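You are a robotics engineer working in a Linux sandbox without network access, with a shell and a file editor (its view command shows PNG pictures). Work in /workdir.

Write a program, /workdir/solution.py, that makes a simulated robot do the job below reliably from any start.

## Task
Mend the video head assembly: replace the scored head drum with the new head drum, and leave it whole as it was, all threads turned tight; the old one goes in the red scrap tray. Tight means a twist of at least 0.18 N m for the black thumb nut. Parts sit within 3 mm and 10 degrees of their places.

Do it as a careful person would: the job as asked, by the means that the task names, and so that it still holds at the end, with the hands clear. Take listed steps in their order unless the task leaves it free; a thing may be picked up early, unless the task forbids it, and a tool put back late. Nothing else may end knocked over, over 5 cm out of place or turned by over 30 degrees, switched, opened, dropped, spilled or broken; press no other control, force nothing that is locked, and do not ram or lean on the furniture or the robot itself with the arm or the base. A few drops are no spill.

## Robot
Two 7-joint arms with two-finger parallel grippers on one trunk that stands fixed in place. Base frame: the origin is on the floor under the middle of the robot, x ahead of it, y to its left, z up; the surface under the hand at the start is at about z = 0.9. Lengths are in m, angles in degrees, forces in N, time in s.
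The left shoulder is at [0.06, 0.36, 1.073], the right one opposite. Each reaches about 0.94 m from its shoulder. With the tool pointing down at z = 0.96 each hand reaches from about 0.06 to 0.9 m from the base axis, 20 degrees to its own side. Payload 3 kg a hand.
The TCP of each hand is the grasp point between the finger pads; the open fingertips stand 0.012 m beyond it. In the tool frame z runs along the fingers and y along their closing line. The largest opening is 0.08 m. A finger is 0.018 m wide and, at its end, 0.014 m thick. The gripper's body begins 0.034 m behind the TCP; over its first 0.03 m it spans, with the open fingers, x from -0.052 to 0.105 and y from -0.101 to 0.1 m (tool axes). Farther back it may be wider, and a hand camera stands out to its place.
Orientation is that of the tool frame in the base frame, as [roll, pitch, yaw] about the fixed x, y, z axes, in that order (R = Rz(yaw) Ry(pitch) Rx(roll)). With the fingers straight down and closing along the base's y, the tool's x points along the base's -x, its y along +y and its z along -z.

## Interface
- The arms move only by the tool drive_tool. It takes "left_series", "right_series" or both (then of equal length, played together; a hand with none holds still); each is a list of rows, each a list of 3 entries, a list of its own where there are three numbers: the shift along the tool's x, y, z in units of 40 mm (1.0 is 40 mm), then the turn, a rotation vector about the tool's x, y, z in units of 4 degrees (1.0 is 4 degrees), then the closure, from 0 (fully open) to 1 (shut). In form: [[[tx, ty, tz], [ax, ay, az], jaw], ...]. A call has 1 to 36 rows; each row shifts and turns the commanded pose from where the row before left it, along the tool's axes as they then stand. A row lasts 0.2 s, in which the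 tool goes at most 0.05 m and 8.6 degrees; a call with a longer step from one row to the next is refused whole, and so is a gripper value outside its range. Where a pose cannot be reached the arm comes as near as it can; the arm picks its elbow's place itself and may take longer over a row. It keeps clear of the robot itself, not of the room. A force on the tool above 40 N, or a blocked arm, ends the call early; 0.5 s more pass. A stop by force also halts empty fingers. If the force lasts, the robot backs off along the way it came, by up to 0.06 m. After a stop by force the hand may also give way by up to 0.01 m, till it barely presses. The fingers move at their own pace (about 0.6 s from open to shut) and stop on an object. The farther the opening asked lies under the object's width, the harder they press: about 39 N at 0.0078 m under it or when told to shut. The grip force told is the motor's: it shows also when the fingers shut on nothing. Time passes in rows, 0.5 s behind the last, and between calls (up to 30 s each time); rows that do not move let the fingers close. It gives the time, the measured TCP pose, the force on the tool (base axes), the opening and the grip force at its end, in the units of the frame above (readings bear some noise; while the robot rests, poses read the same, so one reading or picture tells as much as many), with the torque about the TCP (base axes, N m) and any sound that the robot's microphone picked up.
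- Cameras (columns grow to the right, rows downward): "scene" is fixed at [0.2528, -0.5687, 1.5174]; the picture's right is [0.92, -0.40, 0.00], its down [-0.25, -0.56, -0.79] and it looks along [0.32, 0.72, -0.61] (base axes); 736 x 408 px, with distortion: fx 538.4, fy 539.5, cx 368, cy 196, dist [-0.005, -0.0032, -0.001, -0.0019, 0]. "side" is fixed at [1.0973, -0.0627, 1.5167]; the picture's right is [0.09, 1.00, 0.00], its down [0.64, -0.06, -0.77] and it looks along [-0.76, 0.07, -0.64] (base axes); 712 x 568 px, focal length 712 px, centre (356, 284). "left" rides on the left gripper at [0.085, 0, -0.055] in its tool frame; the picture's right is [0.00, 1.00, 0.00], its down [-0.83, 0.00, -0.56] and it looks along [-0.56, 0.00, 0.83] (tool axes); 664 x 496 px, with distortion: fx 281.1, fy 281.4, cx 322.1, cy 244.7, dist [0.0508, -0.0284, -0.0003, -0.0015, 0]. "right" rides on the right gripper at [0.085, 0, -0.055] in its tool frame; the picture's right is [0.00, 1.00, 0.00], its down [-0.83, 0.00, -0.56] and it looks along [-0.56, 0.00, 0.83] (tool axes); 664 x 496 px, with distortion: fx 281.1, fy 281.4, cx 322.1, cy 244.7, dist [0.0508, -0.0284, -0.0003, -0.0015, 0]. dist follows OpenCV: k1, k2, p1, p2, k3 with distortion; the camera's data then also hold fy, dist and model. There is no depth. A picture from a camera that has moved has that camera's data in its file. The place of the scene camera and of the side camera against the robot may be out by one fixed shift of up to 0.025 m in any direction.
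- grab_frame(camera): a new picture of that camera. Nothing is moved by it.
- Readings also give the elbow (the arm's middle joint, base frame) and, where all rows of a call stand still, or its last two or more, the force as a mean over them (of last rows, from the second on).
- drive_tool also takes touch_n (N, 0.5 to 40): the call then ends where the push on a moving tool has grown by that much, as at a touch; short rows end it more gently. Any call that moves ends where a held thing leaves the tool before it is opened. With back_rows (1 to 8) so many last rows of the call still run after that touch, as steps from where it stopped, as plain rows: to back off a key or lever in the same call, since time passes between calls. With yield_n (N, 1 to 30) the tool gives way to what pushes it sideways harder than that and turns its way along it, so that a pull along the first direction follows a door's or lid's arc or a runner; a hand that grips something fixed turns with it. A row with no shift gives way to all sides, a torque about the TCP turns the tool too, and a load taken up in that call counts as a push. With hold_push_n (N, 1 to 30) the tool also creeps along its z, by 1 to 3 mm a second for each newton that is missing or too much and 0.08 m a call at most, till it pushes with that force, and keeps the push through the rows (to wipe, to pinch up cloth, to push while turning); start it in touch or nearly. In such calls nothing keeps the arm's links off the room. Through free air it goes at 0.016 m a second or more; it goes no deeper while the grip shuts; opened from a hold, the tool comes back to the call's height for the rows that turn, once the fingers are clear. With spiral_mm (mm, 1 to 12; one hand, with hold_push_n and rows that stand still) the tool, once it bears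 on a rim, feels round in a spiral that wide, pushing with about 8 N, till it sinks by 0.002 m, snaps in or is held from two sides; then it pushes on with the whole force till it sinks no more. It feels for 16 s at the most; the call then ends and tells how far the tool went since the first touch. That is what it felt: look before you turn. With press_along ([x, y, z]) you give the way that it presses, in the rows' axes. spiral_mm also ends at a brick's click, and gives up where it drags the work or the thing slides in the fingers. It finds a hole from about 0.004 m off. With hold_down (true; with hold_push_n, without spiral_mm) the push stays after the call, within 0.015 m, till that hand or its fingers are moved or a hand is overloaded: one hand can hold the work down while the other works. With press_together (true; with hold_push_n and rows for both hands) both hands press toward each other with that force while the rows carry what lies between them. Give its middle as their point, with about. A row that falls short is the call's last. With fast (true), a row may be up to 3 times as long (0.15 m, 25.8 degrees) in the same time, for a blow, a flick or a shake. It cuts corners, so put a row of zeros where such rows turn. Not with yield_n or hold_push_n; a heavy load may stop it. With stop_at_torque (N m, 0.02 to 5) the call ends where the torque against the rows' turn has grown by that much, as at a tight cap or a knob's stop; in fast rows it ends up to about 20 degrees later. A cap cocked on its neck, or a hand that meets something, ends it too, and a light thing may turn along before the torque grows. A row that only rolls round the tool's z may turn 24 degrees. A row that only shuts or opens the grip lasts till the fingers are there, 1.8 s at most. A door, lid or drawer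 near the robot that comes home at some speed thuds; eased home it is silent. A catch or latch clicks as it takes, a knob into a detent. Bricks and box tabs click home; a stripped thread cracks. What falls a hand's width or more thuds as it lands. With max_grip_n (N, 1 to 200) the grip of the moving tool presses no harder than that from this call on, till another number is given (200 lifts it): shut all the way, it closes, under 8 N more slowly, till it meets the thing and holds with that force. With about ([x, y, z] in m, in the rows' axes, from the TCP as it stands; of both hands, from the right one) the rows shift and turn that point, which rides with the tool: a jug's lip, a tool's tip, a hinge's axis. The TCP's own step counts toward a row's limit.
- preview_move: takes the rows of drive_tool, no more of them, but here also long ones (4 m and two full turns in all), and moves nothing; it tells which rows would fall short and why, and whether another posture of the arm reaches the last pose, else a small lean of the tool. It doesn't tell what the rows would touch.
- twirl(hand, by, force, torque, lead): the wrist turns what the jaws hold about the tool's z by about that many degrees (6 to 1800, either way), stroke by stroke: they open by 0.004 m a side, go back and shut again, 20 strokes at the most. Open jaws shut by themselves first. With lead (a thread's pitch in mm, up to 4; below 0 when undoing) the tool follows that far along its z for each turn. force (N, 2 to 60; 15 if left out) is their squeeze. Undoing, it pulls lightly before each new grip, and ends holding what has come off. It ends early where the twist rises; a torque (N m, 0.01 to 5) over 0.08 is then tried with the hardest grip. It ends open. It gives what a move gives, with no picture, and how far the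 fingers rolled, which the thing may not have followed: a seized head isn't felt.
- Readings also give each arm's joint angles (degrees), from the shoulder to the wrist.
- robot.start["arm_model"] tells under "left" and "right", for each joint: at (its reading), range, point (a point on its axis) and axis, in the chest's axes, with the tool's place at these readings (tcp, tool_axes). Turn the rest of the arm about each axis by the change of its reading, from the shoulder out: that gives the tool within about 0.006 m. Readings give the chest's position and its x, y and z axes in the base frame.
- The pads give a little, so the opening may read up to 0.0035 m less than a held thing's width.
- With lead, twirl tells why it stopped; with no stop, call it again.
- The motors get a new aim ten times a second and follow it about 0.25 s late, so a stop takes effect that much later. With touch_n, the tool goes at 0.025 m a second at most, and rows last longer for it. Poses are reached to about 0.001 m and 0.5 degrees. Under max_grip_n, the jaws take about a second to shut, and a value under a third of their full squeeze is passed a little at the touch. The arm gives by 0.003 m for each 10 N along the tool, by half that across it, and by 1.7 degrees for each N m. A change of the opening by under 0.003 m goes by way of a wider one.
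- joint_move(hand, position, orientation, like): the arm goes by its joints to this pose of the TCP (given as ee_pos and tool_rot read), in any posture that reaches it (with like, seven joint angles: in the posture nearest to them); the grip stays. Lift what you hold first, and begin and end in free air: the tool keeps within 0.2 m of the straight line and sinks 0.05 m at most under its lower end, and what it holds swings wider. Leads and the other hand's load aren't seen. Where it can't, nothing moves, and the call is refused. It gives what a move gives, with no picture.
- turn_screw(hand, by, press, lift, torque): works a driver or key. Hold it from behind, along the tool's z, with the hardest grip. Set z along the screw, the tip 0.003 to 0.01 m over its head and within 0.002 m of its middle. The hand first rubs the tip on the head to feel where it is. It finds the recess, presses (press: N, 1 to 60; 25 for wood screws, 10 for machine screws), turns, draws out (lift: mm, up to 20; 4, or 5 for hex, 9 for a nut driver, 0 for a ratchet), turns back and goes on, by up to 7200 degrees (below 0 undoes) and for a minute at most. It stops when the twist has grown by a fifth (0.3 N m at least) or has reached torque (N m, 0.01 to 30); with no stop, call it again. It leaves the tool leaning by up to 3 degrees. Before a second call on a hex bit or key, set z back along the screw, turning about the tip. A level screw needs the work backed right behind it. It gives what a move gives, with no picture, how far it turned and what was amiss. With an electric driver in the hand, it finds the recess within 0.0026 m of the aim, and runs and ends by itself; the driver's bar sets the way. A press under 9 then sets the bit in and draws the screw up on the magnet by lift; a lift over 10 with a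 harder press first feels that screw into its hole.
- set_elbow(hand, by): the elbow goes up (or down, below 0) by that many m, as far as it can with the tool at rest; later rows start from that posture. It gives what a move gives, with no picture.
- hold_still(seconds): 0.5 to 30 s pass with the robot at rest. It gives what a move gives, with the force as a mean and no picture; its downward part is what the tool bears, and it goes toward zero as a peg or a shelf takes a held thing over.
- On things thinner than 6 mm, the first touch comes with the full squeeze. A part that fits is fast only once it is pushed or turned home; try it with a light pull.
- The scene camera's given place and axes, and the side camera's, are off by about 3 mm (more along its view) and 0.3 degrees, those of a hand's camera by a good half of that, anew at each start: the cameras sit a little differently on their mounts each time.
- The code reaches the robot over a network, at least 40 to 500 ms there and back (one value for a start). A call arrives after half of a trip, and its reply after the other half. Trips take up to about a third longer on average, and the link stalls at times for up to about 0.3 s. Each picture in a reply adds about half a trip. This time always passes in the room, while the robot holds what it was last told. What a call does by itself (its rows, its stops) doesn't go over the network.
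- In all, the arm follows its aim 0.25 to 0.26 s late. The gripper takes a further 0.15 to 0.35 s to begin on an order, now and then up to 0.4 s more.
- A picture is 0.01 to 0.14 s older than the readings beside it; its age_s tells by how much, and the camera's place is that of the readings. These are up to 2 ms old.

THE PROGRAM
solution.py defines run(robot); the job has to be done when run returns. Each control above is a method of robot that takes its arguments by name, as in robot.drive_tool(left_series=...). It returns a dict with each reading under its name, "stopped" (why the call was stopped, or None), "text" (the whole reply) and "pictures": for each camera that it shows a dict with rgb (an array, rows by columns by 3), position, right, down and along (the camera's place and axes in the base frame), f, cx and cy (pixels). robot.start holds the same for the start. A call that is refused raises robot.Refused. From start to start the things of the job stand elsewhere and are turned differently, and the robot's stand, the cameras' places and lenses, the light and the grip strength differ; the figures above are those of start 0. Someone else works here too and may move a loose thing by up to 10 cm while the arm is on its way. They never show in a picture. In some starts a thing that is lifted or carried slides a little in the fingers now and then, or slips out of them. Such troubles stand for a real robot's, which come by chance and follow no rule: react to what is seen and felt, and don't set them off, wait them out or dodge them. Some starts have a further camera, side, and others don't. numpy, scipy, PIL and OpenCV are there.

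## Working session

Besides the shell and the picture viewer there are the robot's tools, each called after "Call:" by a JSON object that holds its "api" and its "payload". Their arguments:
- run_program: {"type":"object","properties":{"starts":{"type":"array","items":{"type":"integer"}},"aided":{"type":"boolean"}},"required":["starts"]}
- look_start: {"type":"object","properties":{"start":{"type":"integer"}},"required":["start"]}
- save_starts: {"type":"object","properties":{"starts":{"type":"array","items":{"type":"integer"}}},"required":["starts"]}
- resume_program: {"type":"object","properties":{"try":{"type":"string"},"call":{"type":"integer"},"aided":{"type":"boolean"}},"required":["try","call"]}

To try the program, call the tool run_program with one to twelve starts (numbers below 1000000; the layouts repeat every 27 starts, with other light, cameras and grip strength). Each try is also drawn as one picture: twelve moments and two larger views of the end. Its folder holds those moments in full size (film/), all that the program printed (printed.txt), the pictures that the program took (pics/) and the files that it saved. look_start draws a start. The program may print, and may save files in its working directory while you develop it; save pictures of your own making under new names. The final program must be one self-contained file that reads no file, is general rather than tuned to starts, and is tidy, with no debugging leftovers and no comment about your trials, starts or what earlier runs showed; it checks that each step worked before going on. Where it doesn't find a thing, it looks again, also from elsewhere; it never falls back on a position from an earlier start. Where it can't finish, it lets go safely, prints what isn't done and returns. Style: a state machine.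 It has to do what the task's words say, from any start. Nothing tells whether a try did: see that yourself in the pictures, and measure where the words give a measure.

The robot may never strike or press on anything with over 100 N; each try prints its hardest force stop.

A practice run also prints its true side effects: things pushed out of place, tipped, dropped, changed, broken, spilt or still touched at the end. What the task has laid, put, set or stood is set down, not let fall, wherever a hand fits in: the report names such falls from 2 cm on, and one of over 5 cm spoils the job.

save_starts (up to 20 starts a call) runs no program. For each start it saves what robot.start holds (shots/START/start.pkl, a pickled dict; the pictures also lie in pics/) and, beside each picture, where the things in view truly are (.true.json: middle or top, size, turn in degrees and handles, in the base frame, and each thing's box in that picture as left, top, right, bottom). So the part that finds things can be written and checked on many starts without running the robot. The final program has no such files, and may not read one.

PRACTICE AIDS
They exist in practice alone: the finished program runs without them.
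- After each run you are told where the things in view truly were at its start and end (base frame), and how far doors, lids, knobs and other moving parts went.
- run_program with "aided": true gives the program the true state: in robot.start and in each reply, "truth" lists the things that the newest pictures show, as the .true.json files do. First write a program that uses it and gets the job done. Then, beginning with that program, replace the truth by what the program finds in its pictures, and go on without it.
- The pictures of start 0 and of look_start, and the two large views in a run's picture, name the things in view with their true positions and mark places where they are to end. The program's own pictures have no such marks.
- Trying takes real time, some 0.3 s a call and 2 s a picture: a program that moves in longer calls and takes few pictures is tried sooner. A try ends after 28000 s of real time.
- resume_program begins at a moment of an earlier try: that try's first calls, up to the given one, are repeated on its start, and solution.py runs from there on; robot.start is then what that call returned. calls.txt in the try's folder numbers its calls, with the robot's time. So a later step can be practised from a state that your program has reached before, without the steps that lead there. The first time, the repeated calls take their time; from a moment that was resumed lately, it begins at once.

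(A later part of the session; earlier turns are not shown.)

```bash
cd /workdir; cat src/a_things.py src/b_sight.py
```

```text
"""Replaces the scored drum of the video head assembly with the new one.

The hand cameras find every thing by matching a small model of it. A state machine strips
the stand, scraps the old drum and builds the stack up again, checking each step by sight
and by touch. Lengths are in m, angles in degrees, forces in N.
"""
from dataclasses import dataclass, replace
from functools import cache
from itertools import product

import cv2
import numpy as np
from scipy.spatial.transform import Rotation

BENCH = 0.9
UP = np.array([0.0, 0.0, 1.0])
SIDE = {"left": 1, "right": -1}


def turned(yaw):
    return Rotation.from_euler("z", yaw, degrees=True).as_matrix()


def wrap(angle, period=360):
    return (angle + period / 2) % period - period / 2


def heading(vector):
    return np.degrees(np.arctan2(vector[..., 1], vector[..., 0]))


def span(vector):
    """Length of a vector, seen from above."""
    return np.hypot(vector[..., 0], vector[..., 1])


def grid(*values):
    """All combinations of the values, one flat array for each."""
    return [axis.ravel() for axis in np.meshgrid(*values)]


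# ---------------------------------------------------------------------------- the things

WOOD = (145, 110, 75)
TEAL = (54, 73, 82)
PAPER = (190, 178, 165)
SILVER = (150, 142, 135)
GREEN = (48, 95, 53)
BROWN = (112, 84, 66)
BRASS = (160, 112, 24)
BLACK = (28, 26, 27)
ORANGE = (200, 98, 42)
COPPER = (195, 125, 75)
RED = (112, 32, 28)
CLOTH = (73, 95, 120)
DULL = (105, 95, 82)        # between the wood and the stand's plate


@dataclass(frozen=True)
class Shape:
    """An upright cylinder (size: radius) or box (size: two half lengths); a mark if flat."""
    size: tuple
    low: float
    high: float
    colour: tuple = None
    around: tuple = None        # the colour beside it, where its outline is plain to see
    at: tuple = (0.0, 0.0)
    shiny: bool = False         # then any change of colour counts as its outline
    sharp: bool = False         # then its upright sides belong to its outline
    wall: float = 1.0           # its thickness, if it is hollow

    def raised(self, height, x=0.0):
        return replace(self, low=self.low + height, high=self.high + height,
                       at=(self.at[0] + x, self.at[1]))

    def upended(self, height):
        return replace(self, low=height - self.high, high=height - self.low)

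    @cache
    def outline(self, step=0.0015):
        """Points around the shape, anticlockwise from above, and their outward directions."""
        if len(self.size) == 1:
            angles = np.linspace(0, 2 * np.pi, max(20, int(6.3 * self.size[0] / step)), False)
            out = np.c_[np.cos(angles), np.sin(angles)]
            return self.at + self.size[0] * out, out
        points, out = [], []
        for axis, sign in ((0, 1), (1, 1), (0, -1), (1, -1)):
            half = self.size[1 - axis] - 0.0015
            along = np.linspace(-half, half, int(2 * half / step) + 2)
            normal = sign * np.eye(2)[axis]
            points.append(self.at + self.size[axis] * normal + np.outer(along, normal[::-1] * [-1, 1]))
            out.append(np.tile(normal, (len(along), 1)))
        return np.vstack(points), np.vstack(out)

    def beyond(self, points):
        """How far points lie outside its outline; below 0 inside."""
        offset = points[..., :2] - self.at
        if len(self.size) == 1:
            return span(offset) - self.size[0]
        return np.max(np.abs(offset) - self.size, axis=-1)

    def hides(self, eye, points, inset=0.0008):
        """Which of the points lie behind this shape for an eye."""
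        rays = points - eye
        rays = np.where(np.abs(rays) < 1e-9, 1e-9, rays)
        start = eye[:2] - self.at
        faces = np.array([[self.high - inset], [self.low + inset]]) - eye[2]
        first, last = np.clip(np.sort(faces / rays[:, 2], axis=0), 0, 1)
        if len(self.size) == 1:
            length = span(rays) ** 2
            middle = -rays[:, :2] @ start / length
            half = middle ** 2 - (start @ start - (self.size[0] - inset) ** 2) / length
            root = np.sqrt(np.maximum(half, 0))
            return (half > 0) & (np.maximum(first, middle - root) < np.minimum(last, middle + root))
        reach = (np.array(self.size) - inset) * np.sign(rays[:, :2])
        enter, leave = (-reach - start) / rays[:, :2], (reach - start) / rays[:, :2]
        return np.maximum(first, enter.max(1)) < np.minimum(last, leave.min(1))


@dataclass
class Pose:
    """Where the middle of a thing's foot is, and how the thing is turned."""
    position: np.ndarray
    rotation: np.ndarray

    @staticmethod
    def upright(position, yaw=0.0):
        return Pose(np.array(position, float), turned(yaw))

    @property
    def yaw(self):
        return heading(self.rotation[:, 0])

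    @property
    def lean(self):
        return np.degrees(np.arccos(np.clip(self.rotation[2, 2], -1, 1)))

    def to_base(self, points):
        return np.asarray(points) @ self.rotation.T + self.position

    def to_own(self, points):
        return (points - self.position) @ self.rotation

    def turned_about(self, point, rotation):
        """The pose after a turn in its own axes about one of its own points."""
        return self.carrying(Pose(point - rotation @ point, rotation))

    def carrying(self, inner):
        return Pose(self.to_base(inner.position), self.rotation @ inner.rotation)

    def relative(self, outer):
        return Pose(outer.to_own(self.position), outer.rotation.T @ self.rotation)


@dataclass(eq=False)
class Thing:
    name: str
    shapes: list                # its body comes first
    face: float                 # height of the face by which it is searched for
    period: float = 0           # the turn after which it looks the same; 0 if it is round
    width: float = 0.0          # between the fingers
    seat: tuple = None          # its place on the stand
    signs: tuple = ()           # height, colour and radius of patches that give it away
    reversible: bool = False    # whether it may stay upside down
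    place: str = "bench"        # bench, stand, hand, tray or lost
    askew: bool = False         # it has fallen, and must be set straight on the open bench
    pose: Pose = None

    @property
    def height(self):
        return max(shape.high for shape in self.shapes)

    @property
    def middle(self):
        """The middle of its body, in its own frame."""
        return (self.shapes[0].low + self.shapes[0].high) / 2 * UP

    @property
    def hull(self):
        """Points along the lower and upper rims of its shapes, in its own frame."""
        return np.array([[*point, z] for shape in self.shapes if shape.high > shape.low
                         for point in shape.outline(0.005)[0] for z in (shape.low, shape.high)])

    def disarray(self, up):
        """A cost for letting it go with this direction of its own upward: the work that is left
        once it has come to rest on the nearest face, and the doubt which face that will be."""
        x, y, z = np.moveaxis(up, -1, 0)
        up = np.stack([x, np.abs(y), z] if self.period else [0 * x, np.hypot(x, y), z], axis=-1)
        faces, work = np.array([UP, [0, 1, 0], [1, 0, 0], -UP]), np.array([0, 3, 5, 6])
        angles = np.degrees(np.arccos(np.clip(up @ faces.T, -1, 1)))
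        return np.min(work + 0.05 * angles + 0.2 * np.maximum(angles - 30, 0), axis=-1)

    def turn_over(self):
        """Calls its upper side the lower one."""
        self.pose = Pose(self.pose.to_base(self.height * UP), self.pose.rotation * [1, -1, -1])
        self.signs = [(self.height - height, *look) for height, *look in self.signs]
        self.shapes = [shape.upended(self.height) for shape in self.shapes]


POST = -0.052
PIN = 0.0155
SPINDLE_TOP = 0.092


def make_drum(name, colour, **more):
    shapes = [Shape((0.0275,), 0, 0.016, SILVER),
              Shape((0.0244,), 0.016, 0.016, colour, SILVER),
              Shape((0.008,), 0.016, 0.016, SILVER, colour),
              Shape((0.0043,), 0.016, 0.016, BLACK, SILVER),
              Shape((0.028,), 0, 0, SILVER, WOOD, shiny=True),
              Shape((0.0043,), 0, 0, BLACK, SILVER)]
    signs = [(0.016, colour, 0.022), (0.016, None, 0.004), (0, None, 0.004)]
    return Thing(name, shapes, face=0.016, width=0.054, seat=(0, 0, 0.05), signs=signs, **more)


def make_things():
    return dict(
        stand=Thing("stand", [
            Shape((0.065, 0.0549), 0.0049, 0.0162, TEAL, WOOD, at=(-0.003, 0)),
            Shape((0.0582, 0.0101), 0.0179, 0.0179, PAPER, TEAL, at=(-0.003, -0.0421)),
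            Shape((0.027,), 0.03, 0.05),
            Shape((0.004,), 0.05, SPINDLE_TOP),
            Shape((0.007,), 0.016, SPINDLE_TOP, at=(POST, 0))], face=0.017, period=360),
        tray=Thing("scrap tray", [Shape((0.0487, 0.0487), 0.002, 0.025, RED, WOOD, wall=0.004)],
                   face=0.014, period=90),
        old=make_drum("scored drum", BROWN, reversible=True, place="stand"),
        new=make_drum("new drum", GREEN),
        flywheel=Thing("flywheel", [
            Shape((0.0208,), 0, 0.012, BRASS, WOOD, sharp=True),
            Shape((0.0043,), 0.012, 0.012, BLACK, BRASS),
            Shape((0.0043,), 0, 0, BLACK, BRASS)],
            face=0.012, width=0.041, seat=(0, 0, 0.066), signs=[(0.006, BRASS, 0.02)],
            reversible=True, place="stand"),
        nut=Thing("thumb nut", [
            Shape((0.0125,), 0.0035, 0.0137, BLACK, DULL, sharp=True),
            Shape((0.0078,), 0, 0.0035, BLACK, DULL)],
            face=0.009, width=0.025, seat=(0, 0, 0.078), signs=[(0.0086, BLACK, 0.0125)],
            place="stand"),
        brush=Thing("brush arm", [
            Shape((0.01, 0.01), 0.001, 0.02, ORANGE, WOOD, sharp=True),
            Shape((0.0235, 0.0039), 0.016, 0.0183, COPPER, WOOD, at=(0.0335, 0), shiny=True)],
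            face=0.017, period=360, width=0.02, seat=(POST, 0, 0.081),
            signs=[(0.01, ORANGE, 0.011)], place="stand"))


# ---------------------------------------------------------------------------------- sight

# Brightness and two colour differences; colour counts for more, as shadows change it less.
OPPONENT = np.array([[0.28, 0.28, 0.28], [1.2, -1.2, 0.0], [0.5, 0.5, -1.0]], np.float32)


def opponent(rgb):
    return 150 * np.log1p(np.asarray(rgb, np.float32) / 40) @ OPPONENT.T


class View:
    """A picture of a hand camera, balanced on the wood of the bench."""

    def __init__(self, picture, mount, opening, screen=None):
        self.picture = picture
        self.mount = mount          # shift and turn of the camera, shared by a hand's views
        self.screen = screen        # (shapes, pose, margin) of a thing that is in the way
        rgb = cv2.GaussianBlur(picture["rgb"].astype(np.float32), (0, 0), 0.7)
        rows, columns = np.indices(rgb.shape[:2])
        gap = picture["f"] * (opening / 2 - 0.005) / 0.105
        self.clear = (rows < 316) | ((np.abs(columns - picture["cx"]) < gap) & (rows < 462))
        self.rgb = rgb * self.balance(rgb[self.clear & self.like_wood(rgb, 0.1, 0.14)])
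        self.colours = opponent(self.rgb)

    @staticmethod
    def balance(beige):
        """Gains that give the wood its usual colour. The floor is beige too, but paler."""
        if len(beige) < 3000:
            return 1
        paleness = beige[:, 2] / beige[:, 0]
        counts, bounds = np.histogram(paleness, np.arange(0.36, 0.68, 0.01))
        counts = np.convolve(counts, np.ones(5), "same")
        first = bounds[np.argmax(counts > min(0.4 * counts.max(), 15000))]
        wood = beige[(paleness > first - 0.02) & (paleness < first + 0.07)]
        return np.float32(WOOD) / np.median(wood, axis=0)

    @staticmethod
    def like_wood(rgb, green, blue):
        red = np.maximum(rgb[..., 0], 1)
        return ((red > 45) & (np.abs(rgb[..., 1] / red - WOOD[1] / WOOD[0]) < green)
                & (np.abs(rgb[..., 2] / red - WOOD[2] / WOOD[0]) < blue))

    def hued(self, colour, tolerance):
        return span(self.colours[..., 1:] - opponent(colour)[1:]) < tolerance

    def camera(self, mount=None):
        mount = self.mount if mount is None else mount
        axes = np.column_stack([self.picture[key] for key in ("right", "down", "along")])
        return Pose(self.picture["position"] + axes @ mount[:3],
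                    axes @ Rotation.from_rotvec(mount[3:]).as_matrix())

    def project(self, points, mount=None):
        """The pixels of points in the base frame; far outside for those out of sight."""
        picture = self.picture
        local = self.camera(mount).to_own(points)
        depth = np.maximum(local[..., 2], 1e-3)
        x, y = local[..., 0] / depth, local[..., 1] / depth
        k1, k2, p1, p2, k3 = picture.get("dist", np.zeros(5))
        square = np.minimum(x * x + y * y, 2.4)
        gain = 1 + square * (k1 + square * (k2 + square * k3))
        u = x * gain + 2 * p1 * x * y + p2 * (square + 2 * x * x)
        v = y * gain + 2 * p2 * x * y + p1 * (square + 2 * y * y)
        pixels = np.stack([picture["f"] * u + picture["cx"],
                           picture.get("fy", picture["f"]) * v + picture["cy"]], axis=-1)
        return np.where((square < 2.4)[..., None], pixels, -1e3)

    @staticmethod
    def sample(image, pixels):
        return cv2.remap(image, pixels.astype(np.float32), None, cv2.INTER_LINEAR)

    def shows(self, points, mask=None):
        """Which points fall into the picture, clear of the hand and inside the mask."""
        flat = points.reshape(-1, 3)
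        mask = self.clear if mask is None else mask & self.clear
        u, v = np.round(self.project(flat)).astype(int).T
        seen = (u > 2) & (v > 2) & (u < mask.shape[1] - 3) & (v < mask.shape[0] - 3)
        seen[seen] = mask[v[seen], u[seen]]
        if self.screen:
            shapes, pose, margin = self.screen
            seen &= ~hidden(shapes, pose.to_own(self.camera().position), pose.to_own(flat), -margin)
        return seen.reshape(points.shape[:-1])


def hidden(shapes, eye, points, inset=0.0008):
    behind = np.zeros(len(points), bool)
    for shape in shapes:
        if shape.high > shape.low:
            behind |= shape.hides(eye, points, inset)
    return behind


def silhouette(shape, eye):
    """Points on the outline of a shape as an eye sees it, and the outline's direction there."""
    rim, out = shape.outline()
    bevel = min(0.0005, (shape.high - shape.low) / 2)
    facing = np.sum((eye[:2] - rim) * out, axis=1) > 0
    onward = np.c_[-out[:, 1], out[:, 0], np.zeros(len(out))]
    points, along = [], []
    for z, open_face, sign in ((shape.high - bevel, eye[2] > shape.high, 1),
                               (shape.low + bevel, eye[2] < shape.low, -1)):
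        edge = facing != open_face
        points.append(np.c_[rim[edge], np.full(edge.sum(), z)])
        along.append(onward[edge] * (sign if open_face else -sign))
    for k in np.flatnonzero(facing != np.roll(facing, 1)) if shape.sharp else ():
        corner = rim[k] if len(shape.size) == 1 else (
            shape.at + (out[k] + out[k - 1]) * (np.array(shape.size) - bevel / 2))
        points.append([[*corner, z] for z in np.arange(shape.low + 0.002, shape.high - 0.001, 0.001)])
        along.append(np.tile(-UP if facing[k] else UP, (len(points[-1]), 1)))
    return np.vstack(points), np.vstack(along)


def visible_edges(shapes, pose, view):
    """The outline points that a view shows (in the thing's frame), the outline's direction
    there and the change of colour that is expected across it."""
    eye = pose.to_own(view.camera().position)
    parts = [np.zeros((0, 9))]
    for shape in shapes:
        turned_away = shape.low == shape.high and (eye[2] > shape.high) != (shape.high > 0)
        if shape.around and not turned_away:
            points, along = silhouette(shape, eye)
            change = opponent(shape.colour) - opponent(shape.around)
            change *= 0 if shape.shiny else 1 / np.linalg.norm(change)
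            alike = [other for other in shapes if other is not shape and other.colour == shape.colour
                     and shape.high > shape.low]
            plain = ~hidden(alike, eye, 2 * points - eye) & ~hidden(shapes, eye, points)
            parts.append(np.c_[points, along, np.tile(change, (len(points), 1))][plain])
    edges = np.vstack(parts)
    edges = edges[view.shows(pose.to_base(edges[:, :3]))]
    return edges[:, :3], edges[:, 3:6], edges[:, 6:]


def trace_edges(shapes, pose, view, reach, mount=None):
    """Looks across each outline for the expected change of colour, within reach pixels."""
    points, along, change = visible_edges(shapes, pose, view)
    if not len(points):
        return points, np.zeros((0, 2)), np.zeros((0, 2)), np.zeros(0, bool)
    pixels = view.project(pose.to_base(points), mount)
    tangent = view.project(pose.to_base(points + 1e-4 * along), mount) - pixels
    normal = np.c_[-tangent[:, 1], tangent[:, 0]] / np.maximum(span(tangent), 1e-9)[:, None]
    steps = np.arange(-reach - 1.5, reach + 1.6, 0.5)
    profile = view.sample(view.colours, pixels[:, None] + steps[None, :, None] * normal[:, None])
    jump = profile[:, :-4] - profile[:, 4:]
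    size = np.linalg.norm(jump, axis=2)
    strength = np.where(change.any(axis=1)[:, None], np.einsum("nkc,nc->nk", jump, change), size)
    inner = strength[:, 1:-1]
    peak = ((inner >= strength[:, :-2]) & (inner > strength[:, 2:]) & (inner > 9)
            & (inner > 0.5 * size[:, 1:-1]))
    offsets = steps[3:-3]
    best = np.argmax(peak * np.sqrt(np.abs(inner)) * (1 - 0.5 * (offsets / reach) ** 2), axis=1)
    before, top, after = (strength[np.arange(len(best)), best + k] for k in range(3))
    shift = offsets[best] + 0.25 * (after - before) / np.maximum(2 * top - before - after, 1e-6)
    return points, normal, pixels + shift[:, None] * normal, peak.any(axis=1)


# How far a fit may be expected to go: shifts in m, then turns in radians.
FLAT = np.array([0.02, 0.02, 0, 0, 0, 0.3])
RAISED = np.array([0.02, 0.02, 0.01, 0, 0, 0.3])
FREE = np.array([0.02, 0.02, 0.01, 0.1, 0.1, 0.3])
LOOSE = np.array([0.02, 0.02, 0.02, 0.4, 0.4, 0.4])
CONVINCING = 0.5            # the share of its outline by which a thing counts as found
PLAIN = 0.72                # the share that leaves no doubt
MOUNT = np.array([0.002, 0.002, 0.003, 0.003, 0.003, 0.003])


@dataclass
class Match:
    pose: Pose
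    mount: np.ndarray
    found: int                  # outline points that lie on an edge in the pictures
    shown: int                  # outline points that the pictures should show

    @property
    def share(self):
        return self.found / max(self.shown, 40)

    @property
    def support(self):
        return self.found - 0.4 * self.shown


def glance(shapes, pose, views):
    """How well a model lies on the pictures as it is."""
    found = np.concatenate([trace_edges(shapes, pose, view, 4)[3] for view in views])
    return Match(pose, views[0].mount, found.sum(), len(found))


def fit(shapes, pose, views, freedom=FLAT, calibrate=False, reaches=(12, 8, 5, 3, 2, 2)):
    """Moves a model, and the camera's mount if asked, until the outlines fit the pictures."""
    spread = np.r_[freedom, MOUNT * calibrate]
    free = np.flatnonzero(spread)
    start = views[0].mount.copy()
    values = np.r_[np.zeros(6), start * calibrate]

    def posed(v):
        return Pose(pose.position + v[:3], Rotation.from_rotvec(v[3:6]).as_matrix() @ pose.rotation)

    def misses(v):
        model, mount = posed(v), v[6:] if calibrate else None
        return np.concatenate([
            np.sum((view.project(model.to_base(points), mount) - pixels) * normal, axis=1)
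            for view, (points, normal, pixels, _) in zip(views, traces)])

    for reach in reaches:
        mount = values[6:] if calibrate else None
        traces = [trace_edges(shapes, posed(values), view, reach, mount) for view in views]
        found = np.concatenate([trace[3] for trace in traces])
        if found.sum() < 20:
            return Match(pose, start, 0, len(found))
        error, step = misses(values), np.zeros(len(free))
        slopes = np.column_stack([misses(values + 1e-3 * spread * np.eye(12)[k]) - error
                                  for k in free]) / 1e-3
        for _ in range(6):
            weight = 0.25 * found / (1 + ((error + slopes @ step) / (0.4 * reach)) ** 2) ** 2
            step = -np.linalg.solve(slopes.T * weight @ slopes + np.eye(len(free)),
                                    slopes.T * weight @ error + values[free] / spread[free])
        values[free] += step * spread[free]
    return Match(posed(values), values[6:] if calibrate else start,
                 np.sum(found & (np.abs(misses(values)) < 1.5)), len(found))


def plane(xs, ys, z):
    x, y = np.meshgrid(xs, ys, indexing="ij")
    return np.dstack([x, y, np.full_like(x, z)])


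def likely_poses(thing, view, foot, centre, radius):
    """Poses at which the thing, drawn from above, resembles a view laid flat on its face."""
    shapes = [shape for shape in thing.shapes if shape.colour and shape.high]
    size = max(span(shape.outline()[0]).max() for shape in shapes) + 0.008
    cell = np.clip(size / 22, 0.0015, 0.004)
    ticks = np.arange(-int(size / cell), int(size / cell) + 1) * cell
    around = np.arange(-radius - size, radius + size, cell)
    ground = plane(centre[0] + around, centre[1] + around, foot + thing.face)
    seen = view.shows(ground)
    rows, columns = (np.flatnonzero(seen.any(axis=axis)) for axis in (1, 0))
    if min(len(rows), len(columns)) < 3:
        return []
    crop = tuple(slice(max(index[0] - len(ticks), 0), index[-1] + len(ticks))
                 for index in (rows, columns))
    ground, seen = ground[crop], seen[crop]
    flat = np.where(seen[..., None], view.sample(view.colours, view.project(ground)), opponent(WOOD))
    yaws = np.arange(0, thing.period, 10) if thing.period else [0]
    scores = []
    for yaw in yaws:
        points = plane(ticks, ticks, 0) @ turned(yaw)
        drawing = np.tile(opponent(WOOD), (len(ticks), len(ticks), 1))
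        for shape in shapes:
            drawing[shape.beyond(points) <= 0] = opponent(shape.colour)
        scores.append(cv2.matchTemplate(flat, drawing, cv2.TM_CCOEFF_NORMED))
    scores = np.array(scores)
    middles = ground[len(ticks) // 2:, len(ticks) // 2:][:scores.shape[1], :scores.shape[2]]
    scores *= seen[len(ticks) // 2:, len(ticks) // 2:][:scores.shape[1], :scores.shape[2]]
    poses = []
    while len(poses) < 5 and scores.max() > 0.35:
        k, i, j = np.unravel_index(scores.argmax(), scores.shape)
        poses.append(Pose.upright([*middles[i, j, :2], foot], yaws[k]))
        alike = np.abs(wrap(np.array(yaws) - yaws[k], thing.period or 360)) < 60
        scores[alike] *= span(middles - middles[i, j]) > 0.6 * size
    return poses


def search(thing, shapes, views, foot, centre, radius, allowed):
    """The pose of a thing that the views bear out best, or None."""
    tried, best, most = [], None, 0
    for view in views:
        for guess in likely_poses(thing, view, foot, centre, radius):
            if not allowed(guess) or any(
                    span(guess.position - other.position) < 0.008
                    and abs(wrap(guess.yaw - other.yaw, thing.period or 1)) < 8 for other in tried):
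                continue
            first = fit(shapes, guess, [view])
            if first.share < CONVINCING:
                continue
            tried.append(first.pose)
            matches = [fit(shapes, first.pose, [other], reaches=(8, 4, 2)) for other in views]
            support = sum(max(match.support, -0.1 * match.shown) for match in matches)
            if support > most and (not thing.seat or has_colour(thing, first.pose, view)):
                best, most = max(matches, key=lambda match: match.found).pose, support
    return best


def likeness(view, colour):
    """How nearly each pixel has a colour, whatever the light; how dark it is if none is given."""
    if colour is None:
        return -view.colours[..., 0] / 100
    offset = (view.colours - opponent(colour)) * np.float32([0.3, 1, 1])
    scale = 22 + 0.2 * np.linalg.norm(opponent(colour)[1:])
    return np.exp(-np.sum(offset ** 2, axis=2) / scale ** 2)


def patches(views, spots, colour, radius):
    """Those of the spots at which the views agree best on a round patch of this colour."""
    total, seen_by = np.zeros((2, len(spots)))
    circle = np.array([turned(angle)[0, :2] for angle in range(0, 360, 45)])
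    for view in views:
        seen = view.shows(spots)
        size = radius * view.picture["f"] / view.camera().to_own(spots[seen])[:, 2, None, None]
        like = cv2.GaussianBlur(likeness(view, colour), (0, 0), 1.0)
        pixels, last = view.project(spots[seen])[:, None], np.array(like.shape[::-1]) - 1
        rings = (np.clip(np.round(pixels + k * size * circle), 0, last) for k in (0.45, 1.6))
        inner, outer = (like.T[tuple(ring.astype(int).T)] for ring in rings)
        contrast = inner.mean(axis=0) - np.sort(outer, axis=0)[4:].mean(axis=0)
        total[seen] += np.sqrt(np.maximum(contrast, 0))
        seen_by += seen
    scores = total / np.maximum(seen_by, 2.5)
    for _ in range(5):
        best = spots[scores.argmax()]
        yield best
        scores[np.linalg.norm(spots - best, axis=1) < max(1.4 * radius, 0.012)] = 0


def search_fallen(part, views, spots, allowed, guesses):
    """The match that the views bear out best, among the guessed poses and all turns at the
    spots; or None."""
    chance = np.random.default_rng(0)
    twins = Rotation.create_group("O" if part.period else "D1").as_matrix()
    rolls = Rotation.from_euler("x", np.c_[0:181:90 if part.period else 30], degrees=True)
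    turns = [turned(yaw) @ roll for roll in rolls.as_matrix()
             for yaw in range(0, 360, 20 if part.period else 30 if abs(roll[2, 2]) < 0.99 else 360)]

    def ranked(matches, count):
        matches = [match for match in matches if allowed(match.pose)]
        return sorted(matches, key=lambda match: -match.support)[:count]

    def fitted(poses, count):
        glances = [glance(part.shapes, pose, views) for pose in poses]
        glances.sort(key=lambda match: -match.support)
        return [fit(part.shapes, match.pose, views, LOOSE, reaches=(12, 7, 4, 2))
                for match in glances[:count]]

    def shaken(pose):
        turn = Rotation.from_rotvec(chance.normal(0, 0.25, 3)).as_matrix()
        pose = pose.turned_about(part.middle, turn)
        return Pose(pose.position + chance.normal(0, [0.004, 0.004, 0.007]), pose.rotation)

    matches = fitted(guesses, len(guesses))
    for height, colour, radius in part.signs:
        for spot in patches(views, spots, colour, radius):
            poses = [Pose(spot - height * turn[:, 2], turn) for turn in turns
                     if turn[2, 2] * (height - part.middle[2]) > -1e-3]
            matches += ranked(fitted(poses, 4), 1)
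    for count in (4, 3, 2, 1):
        matches = ranked(matches, count)
        for k, match in enumerate(matches):
            others = fitted([match.pose.turned_about(part.middle, twin) for twin in twins], 3)
            if match.share < PLAIN:
                others += fitted([shaken(match.pose) for _ in range(40)], 5)
            matches[k], = ranked([match] + others, 1)
    return matches[0] if matches and matches[0].share > CONVINCING else None


def has_colour(thing, pose, view):
    """Whether the top of a part at this pose shows about its own hue."""
    shape = next(shape for shape in thing.shapes if shape.around and shape.high)
    rim = shape.outline()[0]
    points = pose.to_base(np.c_[shape.at + 0.8 * (rim - shape.at), np.full(len(rim), shape.high)])
    points = points[view.shows(points)]
    if not len(points):
        return False
    colour = np.median(view.sample(view.rgb, view.project(points)[None])[0], axis=0)
    hues = [opponent(rgb)[1:] for rgb in (colour, shape.colour)]
    return np.linalg.norm(hues[0] - hues[1]) < 33 + 0.3 * np.linalg.norm(hues[1])


def hole_turn(pose, views):
    """Turns a drum's pose so that its x axis points at the hole for the pin, if that shows."""
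    angles = np.arange(360)
    way = np.c_[np.cos(np.radians(angles)), np.sin(np.radians(angles)), np.zeros(360)]
    points = pose.to_base((PIN + np.linspace(-0.002, 0.002, 5))[:, None, None] * way + 0.016 * UP)
    odd = np.zeros(360)
    for view in views:
        if view.shows(points).all():
            ring = view.sample(view.colours, view.project(points)).mean(axis=0)
            beside = (np.roll(ring, 22, axis=0), np.roll(ring, -22, axis=0))
            odd += np.min([np.linalg.norm(ring - other, axis=1) for other in beside], axis=0)
    near = np.abs(wrap(angles[:, None] - angles))
    odd_near = (near <= 10) @ odd / 21
    peak = odd_near.argmax()
    if odd_near[peak] < max(8, 1.6 * odd_near[near[peak] > 45].max()):
        return None
    weight = np.clip(odd - 0.3 * odd_near[peak], 0, 0.5 * odd_near[peak]) * (near[peak] <= 20)
    angle = peak + np.average(wrap(angles - peak), weights=weight)
    return Pose(pose.position, pose.rotation @ turned(angle))
```

```bash
cd /workdir; cat src/c_room.py src/d_arm.py
```

```text
# ---------------------------------------------------------------------- room for the hand

def box_points(xs, ys, zs, step=0.008):
    """Points on the underside and the two x faces of a box in the tool's frame."""
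    axes = [np.linspace(a, b, int(np.ceil((b - a) / step)) + 1) for a, b in (xs, ys, zs)]
    points = np.stack(np.meshgrid(*axes, indexing="ij"), axis=-1)
    return np.vstack([face.reshape(-1, 3) for face in (points[0], points[-1], points[:, :, -1])])


PALM = np.vstack([box_points((-0.024, 0.024), (-0.103, 0.103), (-0.058, -0.034)),
                  box_points((-0.032, 0.032), (-0.103, 0.103), (-0.1, -0.06), 0.015),
                  box_points((-0.054, -0.03), (-0.017, 0.017), (-0.085, -0.04)),
                  box_points((0.03, 0.075), (-0.006, 0.006), (-0.07, -0.06)),
                  box_points((0.072, 0.112), (-0.014, 0.014), (-0.08, -0.044)),
                  box_points((-0.048, 0.048), (-0.04, 0.04), (-0.22, -0.1), 0.025)])
FINGER = np.vstack([box_points((-0.009, 0.009), (0, 0.015), (-0.004, 0.012), 0.005),
                    box_points((-0.01, 0.01), (0.008, 0.022), (-0.016, -0.01), 0.005),
                    box_points((-0.011, 0.011), (0.014, 0.028), (-0.034, -0.02), 0.005)])

WRIST = np.array([0.09 * turned(yaw) @ [np.sin(slope), 0, -np.cos(slope)]
                  for yaw in range(0, 360, 30) for slope in (0.3, 0.7, 1.2)])


def hand_points(opening):
    finger = FINGER + [0, opening / 2, 0]
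    return np.vstack([PALM, finger, finger * [1, -1, 1]])


class Room:
    """How high things may stand on the bench: space is free where wood shows through it."""

    CELL = 0.004
    XS, YS = np.arange(0.3, 1.1, CELL), np.arange(-0.8, 0.8, CELL)
    LEVELS = np.arange(0, 0.11, 0.012)

    def __init__(self):
        self.ground = plane(self.XS, self.YS, BENCH)
        self.free = np.zeros((len(self.LEVELS),) + self.ground.shape[:2], bool)
        self.seen, self.bare = np.zeros((2,) + self.ground.shape[:2])
        self.edge = self.XS[0]

    def carve(self, view):
        wood = view.like_wood(view.rgb, 0.06, 0.09)
        low = wood | view.hued(RED, 40) | view.hued(CLOTH, 13)
        wood, low = (cv2.erode(np.uint8(mask), np.ones((5, 5))) > 0 for mask in (wood, low))
        for level, free in zip(self.LEVELS, self.free):
            free[~free] = view.shows(self.ground[~free] + level * UP, low if level > 0.02 else wood)
        self.seen += view.shows(self.ground)
        self.bare += view.shows(self.ground, wood)

    def find_edge(self, inside):
        """Follows the wood from a point on the bench back to the bench's front edge."""
        share = self.bare.sum(axis=1) / np.maximum(self.seen.sum(axis=1), 1)
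        front = self.XS <= inside[0]
        self.edge = self.XS[front & (share < 0.25 * share[front].max())].max(initial=self.XS[0])
        self.edge = min(self.edge, inside[0] - 0.04)
        self.free[:, self.XS < self.edge + 0.02] = True

    def forget(self, thing):
        """Takes a thing out of the fixed surroundings; its model stands in for it."""
        self.free[:, thing.shapes[0].beyond(thing.pose.to_own(self.ground)) < 0.02] = True

    def block(self, point):
        """Notes that something low was felt at a point."""
        self.free[:3, span(self.ground - point) < 0.04] = False

    def heights(self, things, highest=0.11):
        """The height of the things on each cell, and of the surroundings up to the highest."""
        heights = np.where(self.free.any(axis=0), self.LEVELS[self.free.argmax(axis=0)], highest)
        heights = np.minimum(heights, highest)
        for thing in things:
            near = span(self.ground - thing.pose.position) < 0.1
            own, local = thing.pose.to_own(self.ground[near]), heights[near]
            for shape in thing.shapes:
                top = thing.pose.position[2] + shape.high - BENCH
                beyond = shape.beyond(own)
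                local = np.maximum(local, top * ((beyond < 0.001) & (beyond > -shape.wall)))
            heights[near] = local
        return heights.astype(np.float32)

    @classmethod
    def widened(cls, heights, margin, lift=0.0):
        size = 2 * round(margin / cls.CELL) + 1
        wide = cv2.dilate(heights, cv2.getStructuringElement(cv2.MORPH_ELLIPSE, (size, size)))
        return wide + lift * (wide > 0)

    @classmethod
    def at(cls, grid, points):
        cells = np.round((points[..., :2] - [cls.XS[0], cls.YS[0]]) / cls.CELL).astype(int)
        cells = np.clip(cells, 0, np.array(grid.shape) - 1)
        return grid[cells[..., 0], cells[..., 1]]


def crowding_of(heights):
    """A measure of how closely points come to what stands on the bench: 1 for each that may
    graze it, and more for each that hits it."""
    zones = ((heights, 2), (Room.widened(heights, 0.004), 1),
             (Room.widened(heights, 0.016, 0.005), 0.02))

    def crowding(points):
        height = points[..., 2] - BENCH
        return sum(weight * np.sum(height < Room.at(zone, points), axis=-1) for zone, weight in zones)
    return crowding


# ------------------------------------------------------------------------------- the arms

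WIDE = 0.08                 # the largest opening
REACH = 0.717               # from the shoulder to the wrist
WRIST_TURN = (-195, 105)    # the left tool's yaw against the arm's direction; right mirrored
GRIP, HARD_GRIP = 30, 50
ROW_SHIFT, ROW_TURN = 0.04, 7.5


class Setback(Exception):
    """A step went wrong in a way that another attempt may put right."""


def tool_rotation(yaw, tilt=0.0):
    """Fingers down; the camera looks toward yaw, and the fingers lean that way by tilt."""
    angles = np.stack(np.broadcast_arrays(yaw, np.negative(tilt)), axis=-1)
    return Rotation.from_euler("ZY", angles, degrees=True).as_matrix() * [-1, 1, -1]


class Arm:
    def __init__(self, robot, name, readings):
        self.robot, self.name = robot, name
        self.readings = readings            # shared by both arms
        self.side = SIDE[name]
        self.shoulder = np.array([0.06, 0.36 * self.side, 1.073])
        self.mount = np.zeros(6)
        self.calibrated = self.resting = False
        self.jaw = 0.0
        self.part = self.hold = None        # what it holds, and how, in the tool's frame
        self.girth = 0.0                    # the width of that between the fingers

    def reading(self, key):
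        return np.array(self.readings[f"{self.name}_{key}"], float)

    @property
    def position(self):
        return self.reading("ee_pos")

    @property
    def pose(self):
        rotation = Rotation.from_euler("xyz", self.reading("tool_rot"), degrees=True)
        return Pose(self.position, rotation.as_matrix())

    @property
    def yaw(self):
        """The tool's yaw, counted on past a half turn as the last joint has it."""
        rough = self.bearing(self.position) + self.side * self.reading("joint angles")[6]
        return rough + wrap(heading(self.pose.rotation[:, 1]) - 90 - rough)

    @property
    def tilt(self):
        return np.degrees(np.arctan2(-self.pose.rotation[2, 0], -self.pose.rotation[2, 2]))

    @property
    def opening(self):
        return float(self.reading("gripper_width"))

    def bearing(self, position):
        return heading(position - self.shoulder)

    def wrist(self, position, yaw, tilt):
        """Where the wrist has to be for this pose of the tool."""
        along = tool_rotation(yaw, tilt)[..., 2]
        flange = position - 0.207 * along
        outward = np.cross(np.cross(along, flange - self.shoulder), along)
        return flange - 0.088 * outward / np.linalg.norm(outward, axis=-1, keepdims=True)

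    def stretch(self, position, yaw, tilt):
        return np.linalg.norm(self.wrist(position, yaw, tilt) - self.shoulder, axis=-1)

    def body(self, points, positions, yaws, tilts):
        """For each pose of the tool: where points that ride with it are, and the wrist's hull."""
        riding = points @ tool_rotation(yaws, tilts).transpose(0, 2, 1) + positions[:, None]
        return np.hstack([riding, self.wrist(positions, yaws, tilts)[:, None] + WRIST])

    def strain(self, position, yaw, tilt):
        """A cost that rises near the limits of reach and wrist, and is infinite beyond."""
        stretch = self.stretch(position, yaw, tilt)
        turn = self.side * (yaw - self.bearing(position))
        spare = np.minimum(turn - WRIST_TURN[0], WRIST_TURN[1] - turn)
        outward = tilt * np.cos(np.radians(turn))       # far that way the wrist turns over
        cost = (np.maximum(stretch - REACH + 0.025, 0) * 80 + np.maximum(30 - spare, 0) * 0.01
                + np.maximum(outward - 30, 0) * 0.1)
        return np.where((stretch < REACH) & (spare > 0) & (outward < 45), cost, np.inf)

    def within_reach(self, position, yaw, tilt):
        """The position, drawn toward the shoulder as far as is needed to reach it."""
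        inward = (self.shoulder - position) * [1, 1, 0]
        options = position + np.outer(np.arange(0, 0.3, 0.002), inward / span(inward))
        return options[np.argmax(self.stretch(options, yaw, tilt) < REACH)]

    def load(self):
        """Points on what it holds, in the tool's frame."""
        return self.hold.to_base(self.part.hull) if self.part else np.zeros((0, 3))

    def call(self, control, **arguments):
        """Runs a control, takes its readings and makes sure that a held part is still held."""
        reply = getattr(self.robot, control)(**arguments)
        self.readings.update(reply)
        if self.part and "held thing" in (reply["stopped"] or ""):
            self.readings.update(self.robot.hold_still(seconds=1.0))
        if self.part:
            self.part.pose = self.pose.carrying(self.hold)
            if self.opening < self.girth - 0.008:
                part, self.part = self.part, None
                part.place = "lost"
                raise Setback(f"the {part.name} slipped out of the fingers")
        return reply["stopped"]

    def rows(self, way, step=ROW_SHIFT):
        """Rows that lead from the present pose through (position, yaw, tilt) waypoints."""
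        rows, rotation = [], self.pose.rotation
        last = np.r_[self.position, self.yaw, self.tilt]
        for position, yaw, tilt in way:
            change = np.r_[position, yaw, tilt] - last
            count = int(max(np.linalg.norm(change[:3]) / step, span(change[3:]) / ROW_TURN)) + 1
            for _ in range(count):
                last = last + change / count
                turn = Rotation.from_matrix(rotation.T @ tool_rotation(*last[3:]))
                turn = turn.as_rotvec(degrees=True)
                turn *= min(1, 8.4 / max(np.linalg.norm(turn), 1e-9))
                rows.append([(change[:3] @ rotation / count / 0.04).tolist(), (turn / 4).tolist(),
                             self.jaw])
                rotation = rotation @ Rotation.from_rotvec(turn, degrees=True).as_matrix()
        return rows

    def still(self, count):
        return [[[0, 0, 0], [0, 0, 0], self.jaw]] * count

    def drive(self, rows, **options):
        """Plays rows; gives the reason if they were stopped."""
        for first in range(0, len(rows), 36):
            series = {f"{self.name}_series": rows[first:first + 36]}
            stopped = self.call("drive_tool", **series, **options)
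            if stopped:
                return stopped
        return None

    def move(self, position, yaw=None, tilt=None, step=ROW_SHIFT, **options):
        yaw, tilt = self.yaw if yaw is None else yaw, self.tilt if tilt is None else tilt
        return self.drive(self.rows([(position, yaw, tilt)], step), **options)

    def settle(self, position, yaw, tilt, tolerance=0.0006):
        """Moves to a pose close by and corrects until the tool stands there."""
        for _ in range(4):
            if (np.linalg.norm(self.position - position) < tolerance
                    and np.hypot(self.yaw - yaw, self.tilt - tilt) < 0.6):
                return
            self.move(position, yaw, tilt, step=0.015)
        if np.linalg.norm(self.position - position) > 0.003:
            raise Setback(f"the {self.name} hand does not get to its place")

    def rise(self, height, step=0.015, **options):
        """Goes straight up to a height, if it is below that."""
        if self.position[2] < height - 0.002:
            above = self.within_reach(np.r_[self.position[:2], height], self.yaw, self.tilt)
            return self.move(above, step=step, **options)
        return None

    def press(self, force, rows=None, **options):
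        """Pushes straight down with a set force."""
        if abs(self.tilt) > 2:
            options["press_along"] = (-UP @ self.pose.rotation).tolist()
        return self.drive(rows or self.still(10), hold_push_n=force, **options)

    def sink(self, force):
        """Pushes down until the tool goes no deeper."""
        for _ in range(6):
            height = self.position[2]
            self.press(force)
            if height - self.position[2] < 0.0007:
                return

    def open(self, opening):
        self.part = None
        self.jaw = float(np.clip(1 - opening / WIDE, 0, 1))
        if abs(self.opening - min(opening, WIDE)) > 0.003:
            self.drive(self.still(1))

    def shut(self, force=GRIP):
        self.jaw = 1.0
        self.drive(self.still(1), max_grip_n=force)

    def look(self):
        picture = self.robot.grab_frame(camera=self.name)["pictures"][self.name]
        screen = (self.part.shapes, self.part.pose, 0.003) if self.part else None
        return View(picture, self.mount, self.opening, screen)
```

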